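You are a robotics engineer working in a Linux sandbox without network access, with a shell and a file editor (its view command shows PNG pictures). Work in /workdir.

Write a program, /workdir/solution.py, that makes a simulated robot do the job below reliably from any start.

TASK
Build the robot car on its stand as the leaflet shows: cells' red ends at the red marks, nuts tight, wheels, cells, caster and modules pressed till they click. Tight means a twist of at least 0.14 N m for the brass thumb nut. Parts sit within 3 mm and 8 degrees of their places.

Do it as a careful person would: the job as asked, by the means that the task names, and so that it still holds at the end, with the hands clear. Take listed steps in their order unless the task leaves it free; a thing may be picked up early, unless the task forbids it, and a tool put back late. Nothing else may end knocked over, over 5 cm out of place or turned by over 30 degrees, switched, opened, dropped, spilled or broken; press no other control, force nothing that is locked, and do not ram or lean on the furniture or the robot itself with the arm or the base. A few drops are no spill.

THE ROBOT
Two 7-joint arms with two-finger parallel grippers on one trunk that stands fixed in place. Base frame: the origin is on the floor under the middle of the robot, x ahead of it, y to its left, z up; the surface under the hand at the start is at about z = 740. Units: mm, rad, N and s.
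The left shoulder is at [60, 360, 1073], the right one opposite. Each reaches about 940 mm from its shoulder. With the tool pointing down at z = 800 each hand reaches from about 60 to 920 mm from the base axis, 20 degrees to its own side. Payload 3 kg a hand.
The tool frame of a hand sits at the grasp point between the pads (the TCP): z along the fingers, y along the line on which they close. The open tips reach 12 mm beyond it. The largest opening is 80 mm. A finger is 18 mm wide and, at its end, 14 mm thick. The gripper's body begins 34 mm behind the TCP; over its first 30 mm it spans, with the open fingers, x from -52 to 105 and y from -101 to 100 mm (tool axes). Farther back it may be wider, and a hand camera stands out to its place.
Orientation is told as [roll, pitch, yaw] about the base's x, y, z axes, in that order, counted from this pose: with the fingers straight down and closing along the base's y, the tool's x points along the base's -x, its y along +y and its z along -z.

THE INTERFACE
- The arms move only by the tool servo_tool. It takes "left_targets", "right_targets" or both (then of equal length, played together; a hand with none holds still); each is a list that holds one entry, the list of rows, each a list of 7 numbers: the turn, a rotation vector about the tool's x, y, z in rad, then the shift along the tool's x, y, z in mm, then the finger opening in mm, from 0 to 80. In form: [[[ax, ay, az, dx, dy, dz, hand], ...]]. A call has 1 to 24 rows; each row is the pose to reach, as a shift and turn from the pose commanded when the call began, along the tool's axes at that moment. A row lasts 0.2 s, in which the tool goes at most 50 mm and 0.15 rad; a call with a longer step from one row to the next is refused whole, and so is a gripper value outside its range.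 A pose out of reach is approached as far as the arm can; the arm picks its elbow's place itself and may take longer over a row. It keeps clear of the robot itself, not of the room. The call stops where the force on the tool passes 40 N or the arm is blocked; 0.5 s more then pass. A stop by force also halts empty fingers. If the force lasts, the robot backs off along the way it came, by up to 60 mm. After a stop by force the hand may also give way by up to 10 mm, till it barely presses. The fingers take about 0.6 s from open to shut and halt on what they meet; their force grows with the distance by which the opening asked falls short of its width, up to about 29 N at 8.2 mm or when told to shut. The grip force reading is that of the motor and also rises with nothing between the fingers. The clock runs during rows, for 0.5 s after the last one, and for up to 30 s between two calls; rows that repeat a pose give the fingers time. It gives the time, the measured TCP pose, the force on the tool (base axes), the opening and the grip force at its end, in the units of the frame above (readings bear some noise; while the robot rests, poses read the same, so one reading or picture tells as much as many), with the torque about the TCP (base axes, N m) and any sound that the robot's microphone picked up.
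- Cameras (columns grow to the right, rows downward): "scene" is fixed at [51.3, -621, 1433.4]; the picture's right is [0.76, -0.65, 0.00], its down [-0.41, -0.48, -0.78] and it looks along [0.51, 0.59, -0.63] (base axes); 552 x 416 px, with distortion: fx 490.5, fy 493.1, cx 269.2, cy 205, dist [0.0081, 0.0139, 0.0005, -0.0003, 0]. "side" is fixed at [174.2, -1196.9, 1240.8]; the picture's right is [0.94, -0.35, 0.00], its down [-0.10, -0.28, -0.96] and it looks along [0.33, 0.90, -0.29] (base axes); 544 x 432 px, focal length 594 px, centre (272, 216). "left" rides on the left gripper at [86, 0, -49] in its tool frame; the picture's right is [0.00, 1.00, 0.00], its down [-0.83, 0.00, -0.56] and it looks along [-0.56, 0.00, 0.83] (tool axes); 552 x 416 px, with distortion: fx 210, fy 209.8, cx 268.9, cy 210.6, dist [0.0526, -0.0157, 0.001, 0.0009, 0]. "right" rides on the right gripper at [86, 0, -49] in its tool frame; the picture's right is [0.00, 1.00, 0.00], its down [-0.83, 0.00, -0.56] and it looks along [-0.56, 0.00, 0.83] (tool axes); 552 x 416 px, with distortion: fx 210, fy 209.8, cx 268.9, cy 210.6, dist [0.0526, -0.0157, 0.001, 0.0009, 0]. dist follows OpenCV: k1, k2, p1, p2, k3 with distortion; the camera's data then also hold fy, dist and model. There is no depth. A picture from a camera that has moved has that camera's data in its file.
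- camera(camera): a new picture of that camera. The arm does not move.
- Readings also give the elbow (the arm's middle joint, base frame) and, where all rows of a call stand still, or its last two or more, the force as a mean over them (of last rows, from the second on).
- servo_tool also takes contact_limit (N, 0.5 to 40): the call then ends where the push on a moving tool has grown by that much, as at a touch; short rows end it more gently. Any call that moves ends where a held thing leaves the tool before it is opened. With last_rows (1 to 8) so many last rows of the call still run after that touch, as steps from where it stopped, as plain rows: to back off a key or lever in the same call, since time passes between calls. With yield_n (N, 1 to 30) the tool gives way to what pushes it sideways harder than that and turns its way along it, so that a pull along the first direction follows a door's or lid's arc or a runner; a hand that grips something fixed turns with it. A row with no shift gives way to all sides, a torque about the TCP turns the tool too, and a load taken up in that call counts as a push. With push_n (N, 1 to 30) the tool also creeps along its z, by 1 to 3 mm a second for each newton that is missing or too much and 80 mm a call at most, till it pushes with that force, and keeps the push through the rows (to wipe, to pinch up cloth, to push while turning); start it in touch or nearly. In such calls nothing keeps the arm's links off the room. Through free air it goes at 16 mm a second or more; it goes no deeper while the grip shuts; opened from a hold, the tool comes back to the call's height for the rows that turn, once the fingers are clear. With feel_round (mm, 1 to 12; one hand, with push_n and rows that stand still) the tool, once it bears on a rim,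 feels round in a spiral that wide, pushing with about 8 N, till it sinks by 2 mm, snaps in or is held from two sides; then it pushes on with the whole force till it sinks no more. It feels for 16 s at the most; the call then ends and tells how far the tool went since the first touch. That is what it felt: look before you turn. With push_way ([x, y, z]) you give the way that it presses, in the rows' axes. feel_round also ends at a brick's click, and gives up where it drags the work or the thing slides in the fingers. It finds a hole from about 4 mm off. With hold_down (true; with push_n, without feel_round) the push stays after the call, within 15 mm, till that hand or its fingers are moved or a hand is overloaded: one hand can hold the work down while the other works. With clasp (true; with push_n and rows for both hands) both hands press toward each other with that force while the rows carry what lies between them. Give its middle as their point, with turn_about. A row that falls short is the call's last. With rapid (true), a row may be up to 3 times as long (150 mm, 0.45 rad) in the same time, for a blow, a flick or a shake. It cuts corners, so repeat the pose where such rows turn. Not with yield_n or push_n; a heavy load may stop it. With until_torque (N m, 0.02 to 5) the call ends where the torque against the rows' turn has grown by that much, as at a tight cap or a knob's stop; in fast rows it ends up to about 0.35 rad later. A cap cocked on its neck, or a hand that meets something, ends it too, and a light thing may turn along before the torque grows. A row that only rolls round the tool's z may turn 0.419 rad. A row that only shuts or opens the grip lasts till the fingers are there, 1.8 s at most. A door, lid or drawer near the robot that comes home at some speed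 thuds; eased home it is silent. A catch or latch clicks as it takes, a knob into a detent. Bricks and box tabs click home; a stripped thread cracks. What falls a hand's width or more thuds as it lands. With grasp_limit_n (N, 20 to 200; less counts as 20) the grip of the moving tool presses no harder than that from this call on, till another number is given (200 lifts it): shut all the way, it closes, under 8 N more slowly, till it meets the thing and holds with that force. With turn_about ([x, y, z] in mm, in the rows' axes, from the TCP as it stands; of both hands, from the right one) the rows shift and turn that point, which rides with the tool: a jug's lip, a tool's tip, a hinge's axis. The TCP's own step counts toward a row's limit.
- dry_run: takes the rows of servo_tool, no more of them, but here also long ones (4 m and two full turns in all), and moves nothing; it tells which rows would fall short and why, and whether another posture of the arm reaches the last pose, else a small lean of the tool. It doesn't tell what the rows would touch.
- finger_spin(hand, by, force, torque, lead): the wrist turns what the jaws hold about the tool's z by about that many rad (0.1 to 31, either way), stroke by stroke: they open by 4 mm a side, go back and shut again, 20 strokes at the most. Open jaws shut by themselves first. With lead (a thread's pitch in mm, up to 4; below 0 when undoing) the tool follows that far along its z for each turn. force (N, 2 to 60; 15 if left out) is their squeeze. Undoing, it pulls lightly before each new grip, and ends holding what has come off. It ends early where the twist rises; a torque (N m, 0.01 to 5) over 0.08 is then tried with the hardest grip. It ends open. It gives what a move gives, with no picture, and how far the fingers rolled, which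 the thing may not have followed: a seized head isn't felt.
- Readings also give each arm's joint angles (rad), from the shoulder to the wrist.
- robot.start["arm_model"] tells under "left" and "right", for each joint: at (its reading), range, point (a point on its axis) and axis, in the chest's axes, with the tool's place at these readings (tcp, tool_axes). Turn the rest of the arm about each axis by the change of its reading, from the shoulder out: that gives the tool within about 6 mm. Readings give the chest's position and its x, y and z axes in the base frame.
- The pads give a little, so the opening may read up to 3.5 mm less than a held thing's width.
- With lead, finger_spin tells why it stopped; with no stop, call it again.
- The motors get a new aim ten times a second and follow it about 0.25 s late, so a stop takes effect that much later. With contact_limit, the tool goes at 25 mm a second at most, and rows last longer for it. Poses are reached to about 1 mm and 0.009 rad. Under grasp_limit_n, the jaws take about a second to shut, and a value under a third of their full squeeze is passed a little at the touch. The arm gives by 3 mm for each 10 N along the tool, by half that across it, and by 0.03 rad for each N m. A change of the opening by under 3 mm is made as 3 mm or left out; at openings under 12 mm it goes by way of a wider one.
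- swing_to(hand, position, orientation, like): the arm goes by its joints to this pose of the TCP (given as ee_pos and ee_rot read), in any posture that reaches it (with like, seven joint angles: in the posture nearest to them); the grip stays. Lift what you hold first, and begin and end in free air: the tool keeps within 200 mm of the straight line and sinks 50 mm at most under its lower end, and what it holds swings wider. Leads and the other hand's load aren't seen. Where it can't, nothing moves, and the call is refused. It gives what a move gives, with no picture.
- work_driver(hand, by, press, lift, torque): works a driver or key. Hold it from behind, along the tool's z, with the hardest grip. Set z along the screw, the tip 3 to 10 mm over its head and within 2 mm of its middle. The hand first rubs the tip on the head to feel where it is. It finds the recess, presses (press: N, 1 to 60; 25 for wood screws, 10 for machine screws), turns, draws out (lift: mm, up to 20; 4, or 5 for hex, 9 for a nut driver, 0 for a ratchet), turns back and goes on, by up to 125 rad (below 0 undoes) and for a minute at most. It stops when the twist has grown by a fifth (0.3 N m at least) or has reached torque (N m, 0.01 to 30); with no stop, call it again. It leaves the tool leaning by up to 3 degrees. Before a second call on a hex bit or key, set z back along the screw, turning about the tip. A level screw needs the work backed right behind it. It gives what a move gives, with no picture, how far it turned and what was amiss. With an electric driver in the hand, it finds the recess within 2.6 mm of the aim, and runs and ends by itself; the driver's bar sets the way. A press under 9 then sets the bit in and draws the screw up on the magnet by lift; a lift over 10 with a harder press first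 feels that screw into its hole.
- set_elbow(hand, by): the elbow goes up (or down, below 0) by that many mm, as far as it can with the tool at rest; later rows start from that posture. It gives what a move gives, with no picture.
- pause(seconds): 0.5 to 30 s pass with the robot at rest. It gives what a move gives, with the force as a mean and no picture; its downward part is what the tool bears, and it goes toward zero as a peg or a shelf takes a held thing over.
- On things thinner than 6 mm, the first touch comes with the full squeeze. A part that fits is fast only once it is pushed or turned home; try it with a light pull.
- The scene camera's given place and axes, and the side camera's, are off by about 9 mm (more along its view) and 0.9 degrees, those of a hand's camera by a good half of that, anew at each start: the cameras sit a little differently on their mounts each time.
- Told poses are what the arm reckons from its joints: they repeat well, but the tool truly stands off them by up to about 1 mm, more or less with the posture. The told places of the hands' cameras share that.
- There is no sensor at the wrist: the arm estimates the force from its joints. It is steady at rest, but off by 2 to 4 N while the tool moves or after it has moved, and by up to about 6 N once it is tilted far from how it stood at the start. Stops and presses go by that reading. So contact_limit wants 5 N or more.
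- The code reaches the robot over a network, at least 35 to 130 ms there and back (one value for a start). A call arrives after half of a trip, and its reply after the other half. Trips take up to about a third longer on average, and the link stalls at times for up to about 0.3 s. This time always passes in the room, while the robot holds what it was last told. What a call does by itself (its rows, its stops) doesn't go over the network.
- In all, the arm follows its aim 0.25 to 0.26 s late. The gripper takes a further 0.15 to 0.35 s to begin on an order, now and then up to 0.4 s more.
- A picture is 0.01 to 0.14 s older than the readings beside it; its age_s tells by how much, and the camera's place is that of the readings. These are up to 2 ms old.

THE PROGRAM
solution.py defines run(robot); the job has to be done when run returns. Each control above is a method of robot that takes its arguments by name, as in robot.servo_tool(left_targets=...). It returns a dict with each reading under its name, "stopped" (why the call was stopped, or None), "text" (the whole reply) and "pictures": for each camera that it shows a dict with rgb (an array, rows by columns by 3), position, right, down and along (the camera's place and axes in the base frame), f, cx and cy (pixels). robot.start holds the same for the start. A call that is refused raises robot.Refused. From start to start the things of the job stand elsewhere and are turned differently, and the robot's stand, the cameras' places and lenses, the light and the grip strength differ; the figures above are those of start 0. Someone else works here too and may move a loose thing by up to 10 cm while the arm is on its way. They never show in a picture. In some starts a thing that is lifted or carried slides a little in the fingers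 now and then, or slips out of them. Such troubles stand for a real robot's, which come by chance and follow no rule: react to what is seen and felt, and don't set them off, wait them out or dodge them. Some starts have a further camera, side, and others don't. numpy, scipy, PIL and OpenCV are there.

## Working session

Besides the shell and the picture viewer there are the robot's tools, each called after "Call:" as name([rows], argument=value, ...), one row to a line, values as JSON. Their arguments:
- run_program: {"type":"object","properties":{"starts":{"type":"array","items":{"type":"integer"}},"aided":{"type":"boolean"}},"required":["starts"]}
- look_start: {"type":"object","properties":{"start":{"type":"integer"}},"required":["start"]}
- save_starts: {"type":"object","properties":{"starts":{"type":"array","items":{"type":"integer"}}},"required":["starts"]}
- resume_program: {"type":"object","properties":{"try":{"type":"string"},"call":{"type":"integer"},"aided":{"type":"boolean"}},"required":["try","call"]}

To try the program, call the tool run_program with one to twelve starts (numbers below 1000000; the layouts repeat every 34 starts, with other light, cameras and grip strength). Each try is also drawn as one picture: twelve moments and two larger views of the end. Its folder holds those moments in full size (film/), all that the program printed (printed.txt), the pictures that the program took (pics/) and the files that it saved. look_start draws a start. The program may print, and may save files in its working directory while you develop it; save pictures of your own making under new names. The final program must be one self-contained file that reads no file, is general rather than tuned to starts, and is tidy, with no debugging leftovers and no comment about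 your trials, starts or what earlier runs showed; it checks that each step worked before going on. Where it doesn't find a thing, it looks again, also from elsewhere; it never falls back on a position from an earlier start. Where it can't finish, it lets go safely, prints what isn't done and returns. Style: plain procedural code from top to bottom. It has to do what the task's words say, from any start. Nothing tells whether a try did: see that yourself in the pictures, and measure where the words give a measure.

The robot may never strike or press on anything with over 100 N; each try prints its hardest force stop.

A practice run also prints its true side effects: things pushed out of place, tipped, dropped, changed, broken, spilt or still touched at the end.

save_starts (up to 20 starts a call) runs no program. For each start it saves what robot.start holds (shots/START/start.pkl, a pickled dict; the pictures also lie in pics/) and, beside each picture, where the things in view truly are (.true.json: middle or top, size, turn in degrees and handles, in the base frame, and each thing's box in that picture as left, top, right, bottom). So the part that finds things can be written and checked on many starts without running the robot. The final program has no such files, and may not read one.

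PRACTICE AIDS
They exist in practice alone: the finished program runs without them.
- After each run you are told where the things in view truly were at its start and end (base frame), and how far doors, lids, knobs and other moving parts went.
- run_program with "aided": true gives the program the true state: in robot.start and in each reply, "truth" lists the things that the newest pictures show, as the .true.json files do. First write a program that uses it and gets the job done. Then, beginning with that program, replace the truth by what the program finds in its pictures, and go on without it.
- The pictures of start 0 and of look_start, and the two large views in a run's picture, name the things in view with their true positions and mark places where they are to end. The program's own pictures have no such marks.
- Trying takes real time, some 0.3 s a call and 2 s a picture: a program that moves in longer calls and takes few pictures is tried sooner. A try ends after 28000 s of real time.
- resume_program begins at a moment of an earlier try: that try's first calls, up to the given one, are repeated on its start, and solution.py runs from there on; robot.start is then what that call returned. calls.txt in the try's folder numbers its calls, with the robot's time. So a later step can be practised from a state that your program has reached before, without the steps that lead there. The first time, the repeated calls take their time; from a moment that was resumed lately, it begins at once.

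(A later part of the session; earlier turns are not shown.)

```bash
cd /workdir; cat src/e_arm.py src/g_move.py
```

```text
# ---------------------------------------------------------------- the arms and the room they need

HAND = [hull([(sx * x, sy * y, z) for x, y, z in ((15, 92, -35), (20, 97, -42), (14, 102, -42), (21, 99, -97), (32, 25, -100), (12, 104, -120))
              for sx in (1, -1) for sy in (1, -1)], WHITE),
        box((-52, -20), (-17, 17), (-80, -45), BLACK), box((-25, 25), (0, 88), (-158, -105), WHITE),
        placed(DESIGN_MOUNT, box((-13, 13), (-7, 19.5), (-24.5, -2.5), BLACK)), box((20, 84), (-5, 5), (-95, -64), BLACK)]
HAND_SKIN = np.r_[HAND[0]["corners"], skin(HAND[:1], 18), skin(HAND[1:], 40)]
TIP_CORNERS = np.array([(s * x, y, z) for x, z in ((5.9, 12.3), (8.9, 9.3), (10.2, -23)) for s in (1, -1) for y in (-1, 1)])
DOWN = np.diag([-1.0, 1.0, -1.0])
LINK_RADII = np.array([78, 65, 62, 65, 55, 55, 56, 48, 50, 50])
LONGEST = 806


def arm_from(start, side):
    model = start["arm_model"][side]
    chest = frame(start["chest position"], np.array(start["chest axes"]).T)
    axes = np.array(model["axis"]) @ chest[:3, :3].T
    arm = {"side": side, "sign": 1 if side == "left" else -1, "at": np.array(model["at"]), "range": np.array(model["range"]).T,
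           "axes": axes / np.linalg.norm(axes, axis=1, keepdims=True), "points": carry(chest, model["point"]),
           "tool at": chest @ frame(model["tcp"], np.array(model["tool_axes"]).T), "mount": DESIGN_MOUNT, "order": 80.0, "load": None}
    parked = frame((330, 330 * arm["sign"], 1080), DOWN)
    arm["parked"] = solve_joints(arm, parked[None], arm["at"][None])[0][0]
    arm["parked balls"] = np.r_[link_balls(arm, arm["parked"][None])[0], carry(parked, [(0, -50, -50), (0, 50, -50), (50, 0, -60)])]
    return arm


def other_arm(world, arm):
    return world["arms"]["left" if arm["side"] == "right" else "right"]


def chain(arm, joints):
    """The tool's poses and the joints' axes and points, for rows of joint angles."""
    poses = np.tile(np.eye(4), (len(joints), 1, 1))
    turn, axes, points = poses[:, :3, :3], [], []
    for axis, point, change in zip(arm["axes"], arm["points"], (joints - arm["at"]).T[..., None, None]):
        axes.append(turn @ axis)
        points.append(turn @ point + poses[:, :3, 3])
        across = cross_matrix(axis)
        turn[:] = turn @ (np.eye(3) + np.sin(change) * across + (1 - np.cos(change)) * (across @ across))
        poses[:, :3, 3] = points[-1] - turn @ point
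    return poses @ arm["tool at"], np.stack(axes, 1), np.stack(points, 1)


def solve_joints(arm, tools, joints):
    """Joint angles for tool poses, from these first guesses, and which of them were reached."""
    low, high = arm["range"][0] + 0.12, arm["range"][1] - 0.12
    low[3] = 0.62
    joints, going = np.clip(joints, low, high), np.arange(len(joints))
    for _ in range(30):
        poses, axes, points = chain(arm, joints[going])
        turns = Rotation.from_matrix(tools[going, :3, :3] @ poses[:, :3, :3].transpose(0, 2, 1)).as_rotvec()
        errors = np.c_[(tools[going, :3, 3] - poses[:, :3, 3]) / 300, turns]
        slopes = np.concatenate([np.cross(axes, poses[:, None, :3, 3] - points) / 300, axes], 2)
        off = np.abs(errors).max(1) > 0.002
        going, errors, slopes = going[off], errors[off, :, None], slopes[off]
        if not len(going):
            break
        for _ in range(2):
            steps = (slopes @ np.linalg.solve(slopes.transpose(0, 2, 1) @ slopes + 0.001 * np.eye(6), errors))[..., 0]
            slopes[(joints[going] <= low) & (steps < 0) | (joints[going] >= high) & (steps > 0)] = 0
        joints[going] = np.clip(joints[going] + steps / np.maximum(1, np.abs(steps).max(1, keepdims=True) / 0.5), low, high)
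    return joints, ~np.isin(np.arange(len(joints)), going)


def link_balls(arm, joints):
    """The middles of balls that wrap the arm from its elbow to its wrist."""
    tools, axes, points = chain(arm, joints)
    wrist, back, aside = points[:, 5], axes[:, 4] * arm["sign"], axes[:, 5]
    forearm = [wrist + along * back + out * aside for along, out in ((350, 0), (270, 0), (180, 45), (90, 75), (0, 55), (0, 0))]
    return np.stack([points[:, 3]] + forearm + [tools[:, :3, 3] - along * tools[:, :3, 2] for along in (245, 190, 130)], 1)


def room_gaps(world, points):
    """How far points are from the leaflet and from the walls, the sill and the next bench, which lie fixed round the stand."""
    if "leaflet" not in world:
        return np.full(points.shape[:-1], 100.0)
    x, y, z = np.moveaxis(points - world["car"]["pose"][:3, 3], -1, 0)
    leaflet = depth_in(placed(world["leaflet"], MODELS["leaflet"][0]), points)
    return np.min([leaflet, 598 - y, 345 - x, np.maximum(300 - x, 20 - z), np.maximum(y + 620, 60 - x)], 0)


def cloud_of(things):
    return np.concatenate([np.full((1, 3), -999.0)] + [carry(thing["pose"], SKINS[thing["kind"]]) for thing in things])


def arm_gaps(world, arm, joints, cloud):
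    """How far the arm's links stay from the room, the things and the other arm, which is parked."""
    balls, others = link_balls(arm, joints), other_arm(world, arm)["parked balls"]
    gaps = [room_gaps(world, balls), balls[..., 2] - TABLE - 5, np.linalg.norm(balls[:, :, None] - others, axis=3).min(2) - 85]
    low = balls[..., 2] < cloud[:, 2].max() + 100
    gaps.append(np.full(low.shape, 200.0))
    gaps[-1][low] = cKDTree(cloud[::5]).query(balls[low], distance_upper_bound=120)[0]
    return (np.min(gaps, 0) - LINK_RADII).min(1)


def tip_corners(opening):
    return TIP_CORNERS * (1, opening / 2 + 14, 1)


def table_gaps(tools, opening):
    """How far the hand stays above the table; its body needs more room than its fingertips."""
    heights = [(tools[:, 2, :3] @ points.T).min(1) for points in (tip_corners(opening), HAND_SKIN)]
    return np.minimum(heights[0], heights[1] - 2) + tools[:, 2, 3] - TABLE


def hand_gap(world, tool, opening, cloud, load=None):
    """How far the hand, and what it carries (kind, pose in the hand), stays from the room and from a cloud of points."""
    outline = carry(tool, np.r_[HAND_SKIN, tip_corners(opening)])
    gap = min(room_gaps(world, outline).min() - 3, 20)
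    fingers = finger_models(round(opening, 1))
    groups = [(fingers[:4], 0), (fingers[4:], 0), (HAND[:3], 2), (HAND[3:], 2)]
    if load:
        corners = carry(load[1], SKINS[load[0]])
        groups.append(([box(*zip(corners.min(0), corners.max(0)), WHITE)], 0))
        outline = np.r_[outline, carry(tool, corners[::10])]
        gap = min(gap, carry(tool, corners)[:, 2].min() - TABLE, room_gaps(world, carry(tool, corners[::20])).min())
    points = carry(inverse(tool), within(cloud, outline, 25))
    for bodies, margin in groups:
        near = within(points, corners_of(bodies), max(gap, 0) + margin)
        gap = min([gap] + [depth_in(body, near).min() - margin for body in bodies if len(near)])
    return gap


def wrists_of(arm, tools):
    """Where the wrist stands for each tool pose, seen from the shoulder."""
    return tools[:, :3, 3] - 210 * tools[:, :3, 2] - arm["points"][0]


def wrist_reach(arm, tools):
    return np.linalg.norm(wrists_of(arm, tools), axis=1)


def postures(world, arm, tools, cloud, rise):
    """For each tool pose: what the best posture costs (inf if none will do), and its joint angles when the tool has risen."""
    wrists = wrists_of(arm, tools)
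    seeds = np.array([(-0.35 * elbow, 0.4, elbow, 1.8, 0, 1.0, roll) for elbow in (0, 0.9, -0.9) for roll in (-2.6, -0.8, 1.0)])
    joints = seeds + np.multiply.outer(-arm["sign"] * np.arctan2(wrists[:, 1], wrists[:, 0]), np.eye(7)[0])[:, None]
    goals = np.repeat(tools, len(seeds), 0)
    joints, reached = solve_joints(arm, goals, joints.reshape(-1, 7))
    lifted, cost = joints.copy(), np.full(len(joints), np.inf)
    if reached.any():
        lifted[reached], good = solve_joints(arm, shift(z=rise) @ goals[reached], joints[reached])
        gaps = np.minimum(*(arm_gaps(world, arm, rows[reached], cloud) for rows in (joints, lifted)))
        spare = np.minimum(joints - arm["range"][0], arm["range"][1] - joints)[reached]
        strain = 3 * ramp(spare, 0.5, 0.12).sum(1) + 4 * ramp(joints[reached, 3], 1.05, 0.62) + np.abs(joints[reached]) @ (0, 0, 1, 0, 0.4, 0, 0)
        cost[reached] = np.where(good & (gaps > 5), strain + 5 * ramp(gaps, 35, 5), np.inf)
    best = cost.reshape(len(tools), -1).argmin(1) + len(seeds) * np.arange(len(tools))
    return cost[best], lifted[best]


def swing_clear(world, arm, start, end, cloud):
    """Whether the arm can go by its joints from one posture to another."""
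    joints = np.linspace(start, end, 4 + int(np.abs(end - start).max() / 0.07))
    tools = chain(arm, joints)[0]
    load = arm["load"] and (arm["load"]["kind"], arm["load"]["in hand"])
    gaps = np.min([arm_gaps(world, arm, joints, cloud) + 5, table_gaps(tools, arm["opening"]),
                   [hand_gap(world, tool, arm["opening"], cloud[::3], load) for tool in tools]], 0)
    along = np.linspace(0, 1, len(gaps))
    return (gaps >= np.minimum(18, np.minimum(gaps[0] - 2 + 40 * along, gaps[-1] - 2 + 40 * (1 - along)))).all()


def route(world, arm, end, cloud):
    """Postures by which the arm can swing to a posture, or None."""
    start = arm["joints"]
    ways = [[end]]
    for height, inward in ((880, 0), (940, 0.1), (1000, 0.3), (1080, 0.5)):
        tools = chain(arm, np.array([start, end]))[0]
        tools[:, :2, 3] += inward * ((400, 200 * arm["sign"]) - tools[:, :2, 3])
        tools[:, 2, 3] = np.maximum(tools[:, 2, 3], height)
        raised, reached = solve_joints(arm, tools, np.array([start, end]))
        if reached.all():
            ways += [[raised[0], end], [raised[1], end], [*raised, end]]
    ready = np.array([0.3, -0.1, 0, 2.2, 0, 1.0, -0.4])
    ways += [way[:1] + [ready] + way[1:] for way in ways if len(way) == 3]
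    for way in ways:
        if all(swing_clear(world, arm, a, b, cloud) for a, b in zip([start] + way, way)):
            return way
    return None


# ---------------------------------------------------------------- moving and looking

class Setback(Exception):
    """Something did not go as planned, and the step has to be taken up anew."""


def note(world, reply):
    """Takes in the robot's readings, the clicks that it heard, and the loss of a part from the fingers."""
    world["clicks"] += sum(line.count("snap") + line.count("click") for line in reply["text"].splitlines() if line.startswith("heard"))
    for side, arm in world["arms"].items():
        turn = Rotation.from_euler("xyz", reply[side + "_ee_rot"]).as_matrix() @ DOWN
        arm.update(tool=frame(reply[side + "_ee_pos"], turn), joints=np.array(reply[side + "_joint angles"]),
                   opening=reply[side + "_finger_gap"], force=np.array(reply[side + "_force"]))
    for arm in world["arms"].values():
        thing = arm["load"]
        if thing and arm["opening"] < thing["width"] - 5:
            arm["load"] = None
            thing.update(pose=arm["tool"] @ thing["in hand"], state="lost")
            raise Setback("it slipped out of the fingers")
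    return reply


def order(world, control, **arguments):
    try:
        return note(world, getattr(world["robot"], control)(**arguments))
    except world["robot"].Refused as refusal:
        raise Setback(f"the robot refused: {refusal}") from None


def play(world, arm, rows, **options):
    rows = [[float(value) for value in row] for row in rows]
    return order(world, "servo_tool", **{arm["side"] + "_targets": [rows]}, **options)


def glide(world, arm, goal, pace=35, **options):
    """Moves the tool along a straight line, by so many mm a row."""
    while True:
        move = inverse(arm["tool"]) @ goal
        whole = np.r_[turn_of(move), move[:3, 3]]
        count = int(max(length(whole[3:]) / pace, length(whole[:3]) / 0.12)) + 1
        rows = [[*(whole * min(k, count) / count), arm["order"]] for k in range(1, min(count + 2, 25))]
        reply = play(world, arm, rows, **options)
        if count < 24 or reply["stopped"]:
            return reply


def settle(world, arm, goal):
    """Glides to a pose, and once or twice more while the tool stands off it."""
    for _ in range(3):
        glide(world, arm, goal, pace=20)
        move = inverse(arm["tool"]) @ goal
        if length(move[:3, 3]) < 0.45 and length(turn_of(move)) < 0.008:
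            break


def lift(world, arm, height, pace=20):
    return glide(world, arm, shift(z=height) @ arm["tool"], pace)


def set_fingers(world, arm, opening):
    opening = min(opening, 80.0)
    if opening != arm["order"] or opening > arm["opening"] + 2:
        arm["order"] = opening
        play(world, arm, [[0, 0, 0, 0, 0, 0, opening]] * 3)


def stages(arm, start, end):
    """Splits a swing till the tool keeps near the straight line in each part."""
    places = chain(arm, np.linspace(start, end, 9))[0][:, :3, 3]
    astray = np.linalg.norm(places - np.linspace(places[0], places[-1], 9), axis=1).max()
    if astray < 130 and places[:, 2].min() > min(places[0, 2], places[-1, 2]) - 30:
        return [end]
    return stages(arm, start, (start + end) / 2) + stages(arm, (start + end) / 2, end)


def swing(world, arm, joints):
    """Takes the arm to a posture, clear of everything; the other arm makes room first."""
    other = other_arm(world, arm)
    if joints is not arm["parked"] and np.abs(other["joints"] - other["parked"]).max() > 0.1:
        swing(world, other, other["parked"])
    way = route(world, arm, joints, cloud_of([thing for thing in world["things"] if thing is not arm["load"]]))
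    if way is None:
        raise Setback("no clear way for the arm")
    for start, end in zip([arm["joints"]] + way, way):
        for stage in stages(arm, start, end):
            tool = chain(arm, stage[None])[0][0]
            orientation = Rotation.from_matrix(tool[:3, :3] @ DOWN).as_euler("xyz")
            reply = order(world, "swing_to", hand=arm["side"], position=tool[:3, 3].tolist(), orientation=orientation.tolist(), like=stage.tolist())
            if reply["stopped"]:
                raise Setback("the arm was stopped on its way")
    order(world, "pause", seconds=0.5)


def picture_from(world, arm):
    return world["robot"].camera(camera=arm["side"])["pictures"][arm["side"]]


def look(world, arm):
    """A view from the hand's camera. What the hand holds counts as part of the hand."""
    view = view_of(picture_from(world, arm), arm["tool"], arm["mount"], arm["opening"])
    if arm["load"]:
        view["hand"].append((MODELS[arm["load"]["kind"]], inverse(arm["mount"]) @ arm["load"]["in hand"]))
    return view


def load_of(arm):
    return arm["load"] and (arm["load"]["kind"], arm["load"]["in hand"])


def two_views(world, arm, point):
    """A view of a point and, if there is room to step aside, a second one, so that its distance can be told."""
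    views = [look(world, arm)]
    cloud = cloud_of([thing for thing in world["things"] if thing is not arm["load"]])
    tools = np.array([shift(80 * np.cos(angle), 80 * np.sin(angle), 10) @ arm["tool"] for angle in np.arange(12) * np.pi / 6])
    joints, reached = solve_joints(arm, tools, np.tile(arm["joints"], (len(tools), 1)))
    rays = np.array([carry(inverse(tool @ arm["mount"]), point) for tool in [arm["tool"], *tools]])
    ranges = np.linalg.norm(rays, axis=1)
    angles = np.arccos(rays[1:] @ rays[0] / ranges[1:] / ranges[0])
    shown = (rays[1:, 1] < 0.05 * rays[1:, 2]) & (rays[1:, 1] > -0.75 * rays[1:, 2])
    for k in np.argsort(-angles / ranges[1:] * np.where(shown, 1, 0.1)):
        if reached[k] and arm_gaps(world, arm, joints[k:k + 1], cloud)[0] > 10 and np.abs(joints[k] - arm["joints"]).max() < 0.55:
            if all(hand_gap(world, frame(share * (tools[k] - arm["tool"])[:3, 3]) @ arm["tool"], arm["opening"], cloud[::2], load_of(arm)) > 10
                   for share in (0.5, 1)):
                home = arm["tool"]
                glide(world, arm, tools[k])
                views.append(look(world, arm))
                glide(world, arm, home)
                break
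    return views


def look_at(world, point, distance):
    """Two views of a point from about this distance, by whichever hand gets there most easily; none if neither can."""
    tools = []
    for yaw, pitch in itertools.product(range(0, 360, 30), (10, 25, -30)):
        tool = spin(Z, yaw) @ spin(Y, pitch) @ frame(turn=DOWN)
        tools.append(frame(point - carry(tool @ DESIGN_MOUNT, (0, -0.2 * distance, distance))) @ tool)
    cloud, options = cloud_of(world["things"]), []
    for arm in world["arms"].values():
        turns = np.array([length(turn_of(inverse(arm["tool"]) @ tool)) + 10 * (tool[2, 0] > 0) for tool in tools])
        idle = np.abs(arm["joints"] - arm["parked"]).max() < 0.1
        options.append((*best_pose(world, arm, tools, 80, cloud, turns + 2 * idle, rise=0), arm))
    cost, _, joints, arm = min(options, key=lambda option: option[0])
    if cost == np.inf:
        return []
    set_fingers(world, arm, 80)
    swing(world, arm, joints)
    return two_views(world, arm, point)
```

```bash
cd /workdir; cat src/f_plan.py
```

```text
# ---------------------------------------------------------------- choosing grips

# The grips in which a part is fitted: the line the pads close on, the part's width there, the height of the point between them,
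# the places to choose from (along the part's x, and how low the fingertips go), and groups of leans of the tool.
UPRIGHT = [(0, 7, -7, 14, -14, 21, -21)]
GRIPS = {
    "caster": (X, 17.9, 11, [(0, 4.2)], [(0, 12, -12, 22, -22), (40, 36, 44), (-57, -53, -61)]),
    "cell": (Y, 17.8, 0, [(0, -3), (-11, -3), (11, -3), (-20, -3), (20, -3)], UPRIGHT),
    "motor": (Y, 19, 0, [(6, 4.5), (14, 4.5), (22, 4.5)], UPRIGHT),
    "wheel": (X, 57.7, 11, [(0, 1.8)], [(33, 30, 27), (90, 80, 70), (-90, -80, -70)]),
    "deck": (Y, 58, 0, [(-30, -3), (-30, 1.5), (-52, -3), (-78, -3), (-97, 0)], UPRIGHT),
    "nut": (X, 21.3, 10, [(0, 7.5)], UPRIGHT),
    "servo": (Y, 31, 25, [(0, 13.5)], UPRIGHT),
    "controller": (Y, 52.6, 10, [(-6, 7.2)], UPRIGHT),
    "radio": (X, 18, 20, [(0, 10)], UPRIGHT),
    "buzzer": (X, 13.6, 14, [(0, 8.5)], UPRIGHT),
    "lamp": (Y, 11.9, 15, [(0, 8.5)], UPRIGHT),
    "driver": (Y, 21.7, 20, [(2.2, 12)], UPRIGHT),
    "sonar": (Y, 44.9, 20, [(2, 14)], UPRIGHT),
}
# Where it can be held to fetch it or turn it over: point, closing line, width.
HOLDS = {
    "caster": [((0, 0, 13), X, 17.9), ((0, 0, 1.5), X, 27.8), ((0, 0, -10), X, 18.7), ((0, 0, -1), Z, 35.3)],
    "cell": [((0, 0, 0), Y, 17.8), ((-22, 0, 0), Y, 17.8), ((22, 0, 0), Y, 17.8), ((0, 0, 0), X, 64.6)],
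    "motor": [((8, 0, 0), Y, 19), ((8, 0, 0), Z, 22), ((0, 0, 0), X, 63.8), ((-14, 0, 0), Y, 17.8)],
    "wheel": [((0, 0, 10), X, 57.7), ((0, 22, 9.6), Z, 19.6)],
    "deck": [((-30, 0, 4), Y, 58), ((-70, 0, 4), Y, 58), ((49, 0, 4), Y, 58)],
    "nut": [((0, 0, 10), X, 21.3), ((0, 0, 7), Z, 14)],
    "servo": [((0, 0, 17), Y, 31), ((0, 0, 14), X, 12), ((0, 0, 17), Z, 33.9)],
    "controller": [((-6, 0, 10), Y, 52.6), ((0, 0, 6), X, 66.6)],
    "radio": [((0, 0, 18), X, 18), ((0, 0, 17), Y, 6.3), ((0, 0, 16.4), Z, 32.8)],
    "buzzer": [((0, 0, 14), X, 13.6), ((0, 0, 14), Y, 13.6), ((0, 0, 9.5), Z, 19)],
    "lamp": [((-2.7, 0, 14.5), X, 17.3), ((0, 0, 14.5), Y, 11.9), ((0, 0, 10.5), Z, 20.9)],
    "driver": [((2.2, 0, 20), Y, 21.7), ((0, 0, 10), Y, 51.6), ((0, 0, 10), X, 48), ((2.2, 0, 23), X, 19.8)],
    "sonar": [((2, 0, 20), Y, 44.9), ((2, 0, 14.5), Z, 28.9), ((-1.5, 0, 20), X, 13.6)],
}
HOMES = {"caster": spin(X, 66), "wheel": spin(X, 90)}
HOLD_LEANS = (0, 10, -10, 20, -20, 27, -30, 30, 32, -40, -46, -49, -51)
RISE = 60


def hand_pose(point, closing, up, lean):
    """A tool pose with its pads on a point. It comes from above and leans about the closing line, camera down for a lean over 0."""
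    down = closing * (up @ closing) - up
    down = down / length(down)
    return frame(point, np.c_[np.cross(closing, down), closing, down]) @ spin(Y, -lean) @ shift(z=-3.4)


def opening_for(kind, width, skew=0):
    """How far the fingers stand open as they come down round a part."""
    return min(80, width + (13 if kind == "caster" else 8) + skew // 3)


def lowest_tip(tool, up, opening):
    return (carry(tool, tip_corners(opening)) @ up).min()


def twins(kind, pose, rolls=(0,)):
    """The poses in which a part looks the same. Those of a round part offer a level grip, or one rolled by so many degrees."""
    if kind not in ROUND:
        return [pose @ spin(Z, turn) for turn in range(0, 360, SYMMETRY.get(kind, 360))]
    axis, closing, up = ROUND[kind], GRIPS[kind][0], pose[2, :3]
    if abs(up @ axis) > 0.9:
        return [pose @ spin(axis, turn) for turn in range(0, 360, 15)]
    level = np.degrees(np.arctan2(-up @ closing, up @ np.cross(axis, closing)))
    poses = [pose @ spin(axis, level + half + roll) for roll in rolls for half in (0, 180)]
    return [pose for pose in poses if kind != "cell" or pose[2, 2] > 0]


def floor_at(world, kind, place):
    """The height of what a part at this place would rest on."""
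    if kind == "deck" and "board" not in world:
        return TABLE + 18
    on_board = "board" in world and depth_in(placed(world["board"]["pose"], MODELS["board"][0]), np.r_[place[:2], TABLE + 3]) < 0
    return TABLE + (0 if not on_board else 18 if kind == "deck" else 6)


def ranked_poses(world, arm, tools, openings, cloud, extra=0.0, back=None, rise=RISE):
    """Goes through the tool poses that can be reached with room to spare, the cheap ones first: (cost, index, the posture above)."""
    tools = np.array(tools).reshape(-1, 4, 4)
    openings, extra = (np.broadcast_to(values, len(tools)) for values in (openings, extra))
    least = extra + 4 * ramp(wrist_reach(arm, tools), 740, LONGEST)
    queue = [k for k in np.flatnonzero(wrist_reach(arm, tools) < LONGEST) if table_gaps(tools[k:k + 1], openings[k]) >= 1]
    queue.sort(key=lambda k: least[k])
    ready = []
    while queue or ready:
        batch = {}
        while queue and len(batch) < 10 and not (ready and ready[0][0] < least[queue[0]] + 1):
            k = queue.pop(0)
            gap = np.inf
            for way in [0 * Z, 25 * Z] if back is None else [0 * Z, back, back + 25 * Z]:
                gap = min(gap, hand_gap(world, frame(way) @ tools[k], openings[k], cloud)) if gap >= 1 else gap
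            if gap >= 1:
                batch[k] = extra[k] + 6 * ramp(gap, 4, 1) + ramp(gap, 15, 4)
        if batch:
            found = zip(batch, *postures(world, arm, tools[list(batch)], cloud, rise))
            ready = sorted(ready + [(batch[k] + cost, k, joints) for k, cost, joints in found if cost < np.inf], key=lambda option: option[0])
        elif ready:
            yield ready.pop(0)


def best_pose(*arguments, **options):
    return next(ranked_poses(*arguments, **options), (np.inf, None, None))


def seat_of(step):
    return step["host"]["pose"] @ step["seat"]


def cloud_without(world, thing):
    return cloud_of([other for other in world["things"] if other is not thing and other["state"] not in ("held", "lost")])


def fitting_grips(step):
    """The tool poses, in the part's axes, by which it can be put into its seat; each with its cost."""
    closing, width, height, places, leans = GRIPS[step["kind"]]
    up = (-step["way"] @ seat_of(step)[:3, :3]).round()
    signs = (1,) if step["kind"] in ROUND and step["kind"] != "cell" else (1, -1)
    for (k, (x, level)), group, sign in itertools.product(enumerate(places), leans, signs):
        for lean in group:
            grip = hand_pose((x, 0, height), sign * closing, up, lean)
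            yield frame(up * (level - lowest_tip(grip, up, width))) @ grip, 0.25 * abs(lean - group[0]) + k


def seat_options(world, step, arm, grip, cloud):
    """The best way for a hand to stand at the seat: (cost, the seat's twin in its host's axes, posture)."""
    kind = step["kind"]
    seats = twins(kind, seat_of(step), step.get("rolls", (0,)))
    tools = [frame(-step["way"] * step["short"]) @ twin @ grip for twin in seats]
    back = -step["way"] * (step["depth"] + 10) if step["way"][2] == 0 else None
    cost, k, joints = best_pose(world, arm, tools, GRIPS[kind][1] + 4, cloud, 6 * np.abs([tool[2, 1] for tool in tools]), back)
    return cost, None if k is None else inverse(step["host"]["pose"]) @ seats[k], joints


def plan_fitting(world, thing, step):
    """The best way to take a part from where it lies straight to its seat, or None."""
    kind, best = thing["kind"], {"cost": np.inf}
    cloud, without, width = cloud_without(world, None), cloud_without(world, thing), GRIPS[thing["kind"]][1]
    poses = twins(kind, thing["pose"]) if kind in ROUND else [thing["pose"]]
    options = [(pose, grip, cost + 30 * abs((pose @ grip)[2, 1])) for grip, cost in fitting_grips(step) for pose in poses]
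    for arm in world["arms"].values():
        tried = set()
        for take, k, above in ranked_poses(world, arm, [pose @ grip for pose, grip, _ in options], opening_for(kind, width), cloud,
                                           np.array([cost for _, _, cost in options])):
            pose, grip, _ = options[k]
            if take >= best["cost"] - 1:
                break
            if id(grip) not in tried:
                tried.add(id(grip))
                put, seat, over = seat_options(world, step, arm, grip, without)
                if take + put < best["cost"]:
                    best = {"cost": take + put, "arm": arm, "pose": pose, "grip": grip, "width": width, "askew": False,
                            "opening": opening_for(kind, width), "above": above, "seat": seat, "over": over}
    return best if "arm" in best else None


def free_spots(world, thing):
    """Clear places on the robot's side of the car, with the cost of each. A part that has been moved about goes to a new one."""
    car, moves = world["car"]["pose"][:2, 3], thing.get("spots", [])
    grid = np.array([(x, y) for x in np.arange(max(400, car[0] - 340), car[0] - 100, 15) for y in np.arange(-420, 421, 15)])
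    room = cKDTree(cloud_without(world, thing)[::4, :2]).query(grid)[0] - radius_of(thing["kind"])
    costs = 12 * ramp(room, 110, 25) + 8 * ramp(np.linalg.norm(grid - car + (40, 0), axis=1), 220, 160)
    costs += np.abs(grid - (470, np.clip(thing["pose"][1, 3], -80, 80))).sum(1) / 50 + 6 * ramp(np.abs(grid[:, 1]), 200, 400)
    costs += sum(8 * ramp(np.linalg.norm(grid - spot, axis=1), 150, 50) for spot in moves) * (len(moves) > 1)
    spots = []
    for k in np.argsort(costs):
        if len(spots) < 6 and room[k] > 25 and all(length(grid[k] - other) > 60 for other, _ in spots):
            spots.append((grid[k], costs[k] - costs.min()))
    return spots


def standing_goal(kind, rest, grip, opening):
    """A pose on the table near to a way of resting, in which a hand with this grip clears the table; and how far it is tipped."""
    rests = [twin for twin in twins(kind, rest)[:4] if abs((twin @ grip)[2, 1]) < 0.35 and (twin @ grip)[2, 2] < 0]
    for tilt, twin in itertools.product((0, 3, -3, 6, -6, 9, -9, 12, -12), rests):
        goal = resting(kind, spin((twin @ grip)[:3, 1], tilt) @ twin, (0, 0), 0, TABLE)
        if table_gaps((shift(z=0.5) @ goal @ grip)[None], opening)[0] >= 1.2:
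            return goal, abs(tilt)
    return None, None


def spot_options(world, arm, grip, opening, goal, spots, cloud):
    """The best spot and heading at which to put a part down: (cost, its pose there, posture)."""
    goals = [shift(*spot) @ spin(Z, yaw) @ goal for spot, _ in spots for yaw in range(0, 360, 30)]
    cost, k, over = best_pose(world, arm, [shift(z=0.6) @ place @ grip for place in goals], opening, cloud, np.repeat([cost for _, cost in spots], 12))
    return cost, None if k is None else goals[k], over


def holding_grips(world, thing, rest):
    """The ways to take hold of a part so that it can be put down to rest in a given way.

    With no way given it is put down as it lay, and then the hand may also come askew.
    """
    kind, heights = thing["kind"], cloud_of([thing])[1:, 2]
    levels = [floor_at(world, kind, middle_at(thing)) + 1.5, heights.min() + 1.5, heights.min() + 0.35 * np.ptp(heights)]
    upright = kind in ROUND and abs(thing["pose"][2, :3] @ ROUND[kind]) > 0.9
    skews = [(0, 0)] if rest is not None else list(itertools.product((0,) if upright else (0, 12, -12, 24, -24, 36, -36), (0, 8, -8, 15, -15)))
    for pose in twins(kind, thing["pose"]) if kind in ROUND else [thing["pose"]]:
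        for (k, (point, closing, width)), sign, (yaw, roll) in itertools.product(enumerate(HOLDS[kind]), (1,) if upright else (1, -1), skews):
            line, opening = sign * pose[:3, :3] @ closing, opening_for(kind, width, abs(yaw) + abs(roll))
            if abs(line[2]) > 0.45 or abs(roll) * width > 400 or abs(yaw) * width > 1300:
                continue
            line = (spin(Z, yaw) @ spin(np.cross(line, Z), roll))[:3, :3] @ line
            for lean in HOLD_LEANS:
                tool = hand_pose(carry(pose, point), line, Z, lean)
                for higher, lift in enumerate(np.unique(np.maximum(0, levels - lowest_tip(tool, Z, opening)).round())):
                    grip = inverse(pose) @ shift(z=lift) @ tool
                    goal, tilt = (resting(kind, pose, (0, 0), 0, TABLE), 0) if rest is None else standing_goal(kind, rest, grip, opening)
                    if goal is not None:
                        yield {"cost": 0.04 * abs(lean) + 0.5 * tilt + 0.2 * abs(yaw) + 0.4 * abs(roll) + 0.7 * k + 3 * higher, "pose": pose,
                               "grip": grip, "width": width, "opening": opening, "askew": bool(yaw or roll), "goal": goal}


def plan_setting(world, thing, rest):
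    """The best way to put a part down on a free spot so that it rests in a given way, or None."""
    options, best = list(holding_grips(world, thing, rest)), {"cost": np.inf}
    cloud, without, spots = cloud_without(world, None), cloud_without(world, thing), free_spots(world, thing)
    tools = [option["pose"] @ option["grip"] for option in options]
    openings, costs = (np.array([option[key] for option in options]) for key in ("opening", "cost"))
    for arm in world["arms"].values():
        for take, k, above in itertools.islice(ranked_poses(world, arm, tools, openings, cloud, costs), 6):
            if take >= best["cost"] - 2:
                break
            put, goal, over = spot_options(world, arm, options[k]["grip"], openings[k], options[k]["goal"], spots, without)
            if take + put < best["cost"]:
                best = dict(options[k], cost=take + put, arm=arm, above=above, goal=goal, over=over)
    return best if "arm" in best else None


def better_rests(thing):
    """The ways of resting that leave a part no farther from the one it is fitted from, the nearest first."""
    kind, home = thing["kind"], thing.get("home", HOMES.get(thing["kind"], LEVEL))
    rests = [rest for rest, _, _ in KINDS[kind][1] if tilt_between(kind, rest, home) < tilt_between(kind, thing["pose"], home) + 12]
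    return sorted(rests, key=lambda rest: tilt_between(kind, rest, home) + 0.1 * tilt_between(kind, rest, thing["pose"]))


def plan_fetch(world, thing):
    """To a free spot, and turned toward its way of being fitted as far as that can be done with ease."""
    best = None
    for rest in better_rests(thing) + [None]:
        setting = plan_setting(world, thing, rest)
        if setting and (not best or setting["cost"] < best["cost"] - 8):
            best = setting
        if best and best["cost"] < 14:
            break
    return best


def plan_move(world, thing, step):
    """Straight to the seat if that can be done with ease, else to a free spot first."""
    fitting = plan_fitting(world, thing, step)
    if fitting and (fitting["cost"] < 16 or "spots" in thing):
        return fitting
    setting = plan_fetch(world, thing)
    return setting if setting and (not fitting or setting["cost"] < fitting["cost"] - 4) else fitting


def in_the_way(world, step):
    """The loose things that lie where a part has to pass on its way into its seat."""
    seats = [frame(-step["way"] * back) @ seat_of(step) for back in (0, step["depth"] + 5)]
    swept = cKDTree(np.concatenate([carry(seat, SKINS[step["kind"]]) for seat in seats]))
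    return [thing for thing in world["things"] if thing["state"] == "loose" and swept.query(cloud_of([thing]))[0].min() < 2.5]


def shut_in_later(world, steps):
    """The loose parts that could not be reached any more once the car has grown, or that lie in the way of others."""
    future, parts, early = dict(world, things=list(world["things"])), {"chassis": world["car"]}, []
    for step in steps:
        step = dict(step, host=parts[step["host"]])
        early += in_the_way(future, step)
        thing = next_part(future, step)
        if thing and length(middle_at(thing) - middle_at(world["car"])) < 230 and step["host"] is not world["car"]:
            plan = plan_move(future, thing, step)
            if plan is None or plan["cost"] > 22:
                early.append(thing)
        parts[step["name"]] = {"kind": step["kind"], "pose": seat_of(step), "state": "fitted"}
        future["things"] = [other for other in future["things"] + [parts[step["name"]]] if other is not thing and all(other is not e for e in early)]
    return early


def next_part(world, step):
    """Of the parts that would do for a step, the nearest; for a motor, the one that lies the right way up."""
    seat = seat_of(step)
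    parts = [thing for thing in world["things"] if thing["kind"] == step["kind"] and thing["state"] in ("loose", "lost")]
    return min(parts, default=None, key=lambda thing: length(middle_at(thing) - seat[:3, 3]) + 1000 * (thing["state"] == "lost")
               + 10 * (thing["kind"] == "motor") * tilt_between("motor", thing["pose"], seat))
```

```bash
cd /workdir; cat src/h_track.py; cat dev/dbg.py; cat mk.sh dev/lg.sh
```

```text
# ---------------------------------------------------------------- keeping track of the things

COUNTS = {kind: 2 if kind in ("motor", "wheel", "cell", "lamp", "nut") else 1 for kind in KINDS}
STATIONS = [("right", 450, -130, 960, 0, 0), ("right", 450, -420, 960, 0, 0), ("right", 740, -420, 960, 0, 0),
            ("right", 700, -130, 980, 0, 10), ("right", 580, 0, 980, 0, 10),
            ("left", 450, 280, 960, 0, 0), ("left", 700, 260, 980, 0, 10), ("left", 640, 250, 960, 70, 10), ("left", 500, 250, 960, 90, 10)]


def middle_at(thing):
    return carry(thing["pose"], middle_of(MODELS[thing["kind"]]))


def drawn(things):
    return [(MODELS[thing["kind"]], thing["pose"]) for thing in things if thing["kind"] != "board" and thing["state"] not in ("held", "lost")]


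def neighbours(world, thing):
    """The other things that may hide a thing or touch its outline."""
    near = cKDTree(cloud_of([thing])[::10])
    return drawn([other for other in world["things"] if other is not thing and near.query(cloud_of([other])[1::20])[0].min() < 50])


def on_table(world, place):
    if "car" not in world:
        return 450 < place[0] < 900 and abs(place[1]) < 300
    x, y, _ = carry(inverse(world["car"]["pose"]), place)
    return room_gaps(world, np.r_[place[:2], TABLE + 10][None])[0] > -5 and place[0] > 250 and y > -600 and (abs(y) > 53 or abs(x + 24) > 88)


def settled(world, kind, pose):
    """A found pose, set to the way of resting that it is close to."""
    rest = min((rest for rest, _, _ in KINDS[kind][1]), key=lambda rest: tilt_between(kind, rest, pose))
    middle = carry(pose, middle_of(MODELS[kind]))
    floor = floor_at(world, kind, middle)
    if kind == "chassis":
        return frame(pose[:3, 3]) @ spin(Z, heading(pose[:2, 0]))
    if tilt_between(kind, rest, pose) > 7 or abs(carry(pose, SKINS[kind])[:, 2].min() - floor) > 3:
        return pose
    up = rest[2, :3]
    if kind in ROUND:
        axis = ROUND[kind]
        up = (up @ axis) * axis + length(np.cross(up, axis)) * np.cross(axis, np.cross(pose[2, :3], axis)) / length(np.cross(pose[2, :3], axis))
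    pose = frame(turn=np.cross(pose[:3, :3] @ up, Z)) @ pose
    return resting(kind, pose, middle, 0, floor)


def find(world, kind, views, allowed, thing=None):
    """Looks for a part outside what the other known things cover. Gives how clearly the views show one, and its pose."""
    frees = [clear_of(view, drawn([other for other in world["things"] if other is not thing])) for view in views]
    quality, pose = search(kind, views, frees, allowed, functools.partial(floor_at, world), thing and thing["pose"])
    log("find", kind, quality)
    return quality, None if pose is None else settled(world, kind, pose)


def enter(world, kind, pose):
    """Adds a newly found thing to what is known."""
    thing = {"kind": kind, "pose": pose, "state": "fitted" if kind == "chassis" else "loose"}
    world["things"].append(thing)
    if kind == "deck" and "board" not in world:
        world["board"] = {"kind": "board", "pose": pose, "state": "fixed"}
        world["things"].append(world["board"])
    return thing


def take_stock(world, views):
    """Finds the chassis, the leaflet and then the parts, as far as the views show them."""
    for kind, count in COUNTS.items():
        for _ in range(count):
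            quality, pose = find(world, kind, views, functools.partial(on_table, world))
            if quality > 0.55:
                enter(world, kind, pose)
        if not world["things"]:
            return
        if kind == "chassis":
            world["car"] = world["things"][0]
            world["leaflet"] = find_leaflet(views, [clear_of(view, drawn(world["things"])) for view in views], world["car"]["pose"])


def survey(world, higher):
    """Looks the table over with both hands' cameras, and learns from the same pictures how these sit on the hands."""
    shots = {side: [] for side in world["arms"]}
    for side, x, y, z, yaw, pitch in STATIONS:
        arm = world["arms"][side]
        tool = shift(x, y, z + higher) @ spin(Z, yaw) @ spin(Y, pitch) @ frame(turn=DOWN)
        swing(world, arm, postures(world, arm, tool[None], cloud_of([]), 0)[1][0])
        shots[side].append((picture_from(world, arm), arm["tool"]))
    views = []
    for side, arm in world["arms"].items():
        arm["mount"] = mount_from([picture for picture, _ in shots[side]], arm["opening"])[0]
        views += [view_of(picture, tool, arm["mount"], arm["opening"]) for picture, tool in shots[side]]
    take_stock(world, views)


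def spot_again(world, thing, views, radius):
    """Looks for a loose part within a radius of where it was. It counts as lost if it isn't there."""
    last = middle_at(thing)
    quality, pose = find(world, thing["kind"], views, lambda place: length((place - last)[:2]) < radius, thing)
    thing.update({"pose": pose, "state": "loose"} if quality > 0.5 else {"state": "lost"})
    return quality > 0.5


def hunt(world, kind, thing):
    """Goes over the table from close by, outward from where a part was last seen, till it shows."""
    last = middle_at(thing) if thing else carry(world.get("board", world["car"])["pose"], (36, 112, 0))
    grid = [world["car"]["pose"][:3, 3] + (x, y, -PLATE) for x in (-240, -60, 120) for y in range(-480, 481, 192)]
    best = (0.5, None)
    for place in [np.r_[last[:2], TABLE]] + sorted(grid, key=lambda place: length(place - last)):
        views = look_at(world, place, 200)
        if views:
            best = max(best, find(world, kind, views, functools.partial(on_table, world), thing), key=lambda found: found[0])
            show(views, {"kind": kind, "pose": shift(*place) if best[1] is None else best[1]}, [])
        if best[0] > 0.68:
            break
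    if best[1] is None:
        raise Setback("it can't be found")
    (thing or enter(world, kind, best[1])).update(pose=best[1], state="loose")


def refine(world, thing, views, slack, sigmas=(1.5, 1.2, 1, 1)):
    """A thing's pose, fitted closely to the views, and how well it agrees with them."""
    ground = carry(thing["pose"], SKINS[thing["kind"]])[:, 2].min()
    return fit(MODELS[thing["kind"]], thing["pose"], views, slack, sigmas, neighbours(world, thing), ground=ground)


def is_there(world, thing, view):
    """Whether a view shows a thing where it is thought to be."""
    score = match(view, clear_of(view, []), thing["kind"], thing["pose"], 1)[0]
    log("there", score)
    return score > 0.4


def locate_host(world, host, views):
    """Measures where the car, which has some play on its stand, and the part that takes the next one are, as the working hand sees them."""
    fitted = [thing for thing in world["things"] if thing["state"] == "fitted"]
    base = next((thing for thing in fitted if thing["kind"] == "deck"), world["car"])
    level = frame((*base["pose"][:2, 3], TABLE + PLATE + POST * (base["kind"] == "deck"))) @ spin(Z, heading(base["pose"][:2, 0]))
    pose, agreement = fit(MODELS[base["kind"]], base["pose"], views, (3, 3, 1, 0.15, 0.15, 1.5), (2, 1.5, 1.2, 1, 1), neighbours(world, base),
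                          prior=level, ground=TABLE)
    change = pose @ inverse(base["pose"])
    log("base", agreement, inverse(base["pose"]) @ pose, pose[:3, 3])
    for thing in fitted:
        thing["pose"] = change @ thing["pose"]
    if host is not base:
        before = host["pose"]
        host["pose"], agreement = refine(world, host, views, (0.3, 0.3, 0.3, 0.4, 0.4, 0.4))
        log("host", agreement, inverse(before) @ host["pose"])


def in_hand(arm, view, pose, slack=(2, 0.7, 2, 0.7, 6, 0.7), sigmas=(2.5, 2, 1.5, 1.2, 1, 1)):
    """The held part fitted to a view: its pose in the hand and how well it agrees."""
    kind = arm["load"]["kind"]
    seen, agreement = fit(MODELS[kind], pose, [dict(view, camera=arm["mount"], hand=view["hand"][:1])], slack, sigmas)
    return same_twin(kind, seen, pose), agreement


def locate_load(arm, view):
    """Measures how the held part sits in the hand.

    One camera tells distance poorly, but with the same error each time, so slides are told against a picture taken at the grip.
    """
    load = arm["load"]
    seen, agreement = in_hand(arm, view, load["in hand"] @ inverse(load["gripped"]) @ load["first seen"])
    if agreement < load["first agreement"] - 0.1:
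        slides = [shift(x, 0, z) @ spin(Y, turn) for x, z, turn in itertools.product((0, 3, -3), (0, 3, 6), (0, 10, -10))]
        seen, agreement = max((in_hand(arm, view, slide @ load["first seen"]) for slide in slides), key=lambda found: found[1])
    then, now = (project(view["lens"], carry(inverse(arm["mount"]) @ pose, SKINS[load["kind"]][::5])) for pose in (load["first seen"], seen))
    pixels = np.linalg.norm(now - then, axis=1).mean()
    start = seen @ inverse(load["first seen"]) @ load["gripped"] if pixels > 2 else load["gripped"]
    load["in hand"], tight = in_hand(arm, view, start, (0.15, 0.7, 0.5, 0.7, 1.5, 0.7), (1.2, 1, 1))
    log("load", agreement, "px", pixels, rel(load["kind"], seen, load["first seen"]), "tight", tight, rel(load["kind"], load["in hand"], load["gripped"]))


# ================================================================ DEV ONLY
import pickle, time, json, os, glob, traceback
np.set_printoptions(precision=1, suppress=True, linewidth=200)
class D: calls = 0; n = 0; t = 0; name = 'start'; cpu0 = time.process_time(); real0 = time.time(); file = None; k = 0
def fmt(a):
    if isinstance(a, np.ndarray) and a.shape == (4, 4): return '[' + ' '.join(f'{v:.1f}' for v in a[:3, 3]) + ' | ' + ' '.join(f'{v:.1f}' for v in np.degrees(turn_of(a))) + ']'
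    if isinstance(a, np.ndarray): return '(' + ' '.join(f'{v:.1f}' for v in a.ravel()) + ')'
    if isinstance(a, float): return f'{a:.2f}'
    return str(a)
def log(*a):
    if D.file is None: D.file = open('log.txt', 'a')
    D.file.write(f'{D.calls} ' + ' '.join(fmt(x) for x in a) + '\n'); D.file.flush()
def rel(kind, a, b): m = middle_of(MODELS[kind]); return frame(carry(a, m) - carry(b, m), (a @ inverse(b))[:3, :3])
def lean_of(T): return np.degrees(np.arccos(np.clip(-T[2, 2], -1, 1))) * np.sign(-T[2, 0])
def log_plan(step, p):
    end = p['goal'] if 'goal' in p else step['host']['pose'] @ p['seat']
    log('PLAN', 'set' if 'goal' in p else 'fit', p['arm']['side'], 'ASKEW' * p['askew'], f"lean {lean_of(p['pose'] @ p['grip']):.0f}>{lean_of(end @ p['grip']):.0f} w {p['width']} cost {p['cost']:.0f}", p['pose'][:3, 3], end[:3, 3])
def slim(v): return {'rgb': v['rgb'].astype(np.uint8), 'camera': v['camera'], 'lens': (v['lens']['matrix'], v['lens']['dist']), 'opening': v.get('opening'), 'hand': [(next((k for k, m in MODELS.items() if m is h[0]), None), h[1]) for h in v['hand']]}
def kind_of(m): return next(k for k, x in MODELS.items() if x is m)
def show(views, thing, others):
    D.n += 1; log('show', D.n)
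    pickle.dump({'views': [slim(v) for v in views], 'items': [(thing['kind'], thing['pose'])] + [(kind_of(m), p) for m, p in others], 'name': D.name}, open(f'show{D.n:03d}.pk', 'wb'))
def show_load(views, arm):
    show([dict(v, camera=arm['mount'], hand=v['hand'][:1]) for v in views], {'kind': arm['load']['kind'], 'pose': arm['load']['in hand']}, [])
_view_of = view_of
def view_of(picture, tool, mount, opening): return dict(_view_of(picture, tool, mount, opening), opening=opening)
_take_stock = take_stock
def take_stock(world, views):
    D.n += 1; pickle.dump({'views': [slim(v) for v in views], 'items': [], 'name': 'stock'}, open(f'show{D.n:03d}.pk', 'wb'))
    _take_stock(world, views); log('stock', D.n, {k: c - sum(t['kind'] == k for t in world['things']) for k, c in COUNTS.items() if c != sum(t['kind'] == k for t in world['things'])})
class Stop(BaseException): pass
def checkpoint(world, step):
    D.name = step['name']; D.k += 1
    log(f'=== {D.name} t={D.t:.0f} cpu={time.process_time() - D.cpu0:.0f} real={time.time() - D.real0:.0f}')
    pickle.dump(({k: v for k, v in world.items() if k != 'robot'}, D.t, D.calls), open(f'world_{D.calls:04d}.pk', 'wb'))
    if CONFIG.get('until') == D.name: raise Stop()
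class Spy:
    def __init__(s, robot): s.robot = robot; s.start = robot.start; s.Refused = robot.Refused
    def __getattr__(s, name):
        def call(**kw):
            t0 = time.time()
            try: r = getattr(s.robot, name)(**kw)
            except s.Refused as e: log('REFUSED', name, str(e)[:300]); D.calls += CONFIG.get('count_refused', 0); raise
            D.calls += 1; D.t = r.get('t', D.t)
            with open('texts.txt', 'a') as f: f.write(f"{D.calls} {name} real={time.time() - t0:.1f} pics={list(r.get('pictures', {}))} { {k: v for k, v in kw.items() if 'targets' not in k and k not in ('like', 'position', 'orientation')} } {r.get('text')!r}\n")
            if r.get('stopped') and 'contact_limit' not in kw: log('STOPPED', name, r['stopped'])
            for line in (r.get('text') or '').split('\n'):
                if any(w in line.lower() for w in ('sound', 'click', 'thud', 'heard', 'microphone')): log('SOUND', line[:200])
            return r
        return call
CONFIG = json.load(open('/workdir/dev/config.json'))
_begin, _run, _steps = begin, run, leaflet_steps
def leaflet_steps(): return [s for s in _steps() if s['name'] not in CONFIG.get('skip', [])]
def begin(robot):
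    if robot.start['t'] < 0.5: return _begin(robot)
    best = None
    for folder in CONFIG['resume']:
        for f in glob.glob(f'/workdir/runs/{folder}/world_*.pk'):
            w, t, calls = pickle.load(open(f, 'rb'))
            e = abs(t - robot.start['t']) + sum(np.abs(a['joints'] - robot.start[h + '_joint angles']).sum() * 100 for h, a in w['arms'].items())
            if best is None or e < best[0]: best = (e, w, calls, f)
    log('resumed', best[3], best[0]); w = best[1]; D.calls = best[2]; D.t = robot.start['t']; w['robot'] = robot; w.setdefault('clicks', 0); note(w, robot.start); return w
def run(robot):
    try: _run(Spy(robot))
    except Stop: pass
    except Exception: log(traceback.format_exc()); print(traceback.format_exc()[-700:])
    log(f'END t={D.t:.0f} cpu={time.process_time() - D.cpu0:.0f} real={time.time() - D.real0:.0f}')
#!/bin/bash
cd /workdir; cat src/*.py dev/dbg.py > solution.py; [ -n "$1" ] && echo "$1" > dev/config.json; python -m py_compile solution.py && cat dev/config.json
#!/bin/bash
# lg.sh run "step name" [max lines] [skip]
awk -v s="=== $2 t=" 'index($0,"===")>0 {on=index($0,s)>0} on' /workdir/runs/$1/log.txt | grep -vE "find |there |SOUND.*snap$|show " | sed 's/STOPPED servo_tool stopped in row [0-9]* (.* hand): //; s/stopped in row [0-9]* (.* hand): //; s/; the commanded pose is now the measured one//; s/-0\.0/0/g; s/0\.0 /0 /g' | grep -v "^[0-9]* it sank and" | tail -n +${4:-1} | head -${3:-60} | cut -c1-${W:-190}
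```

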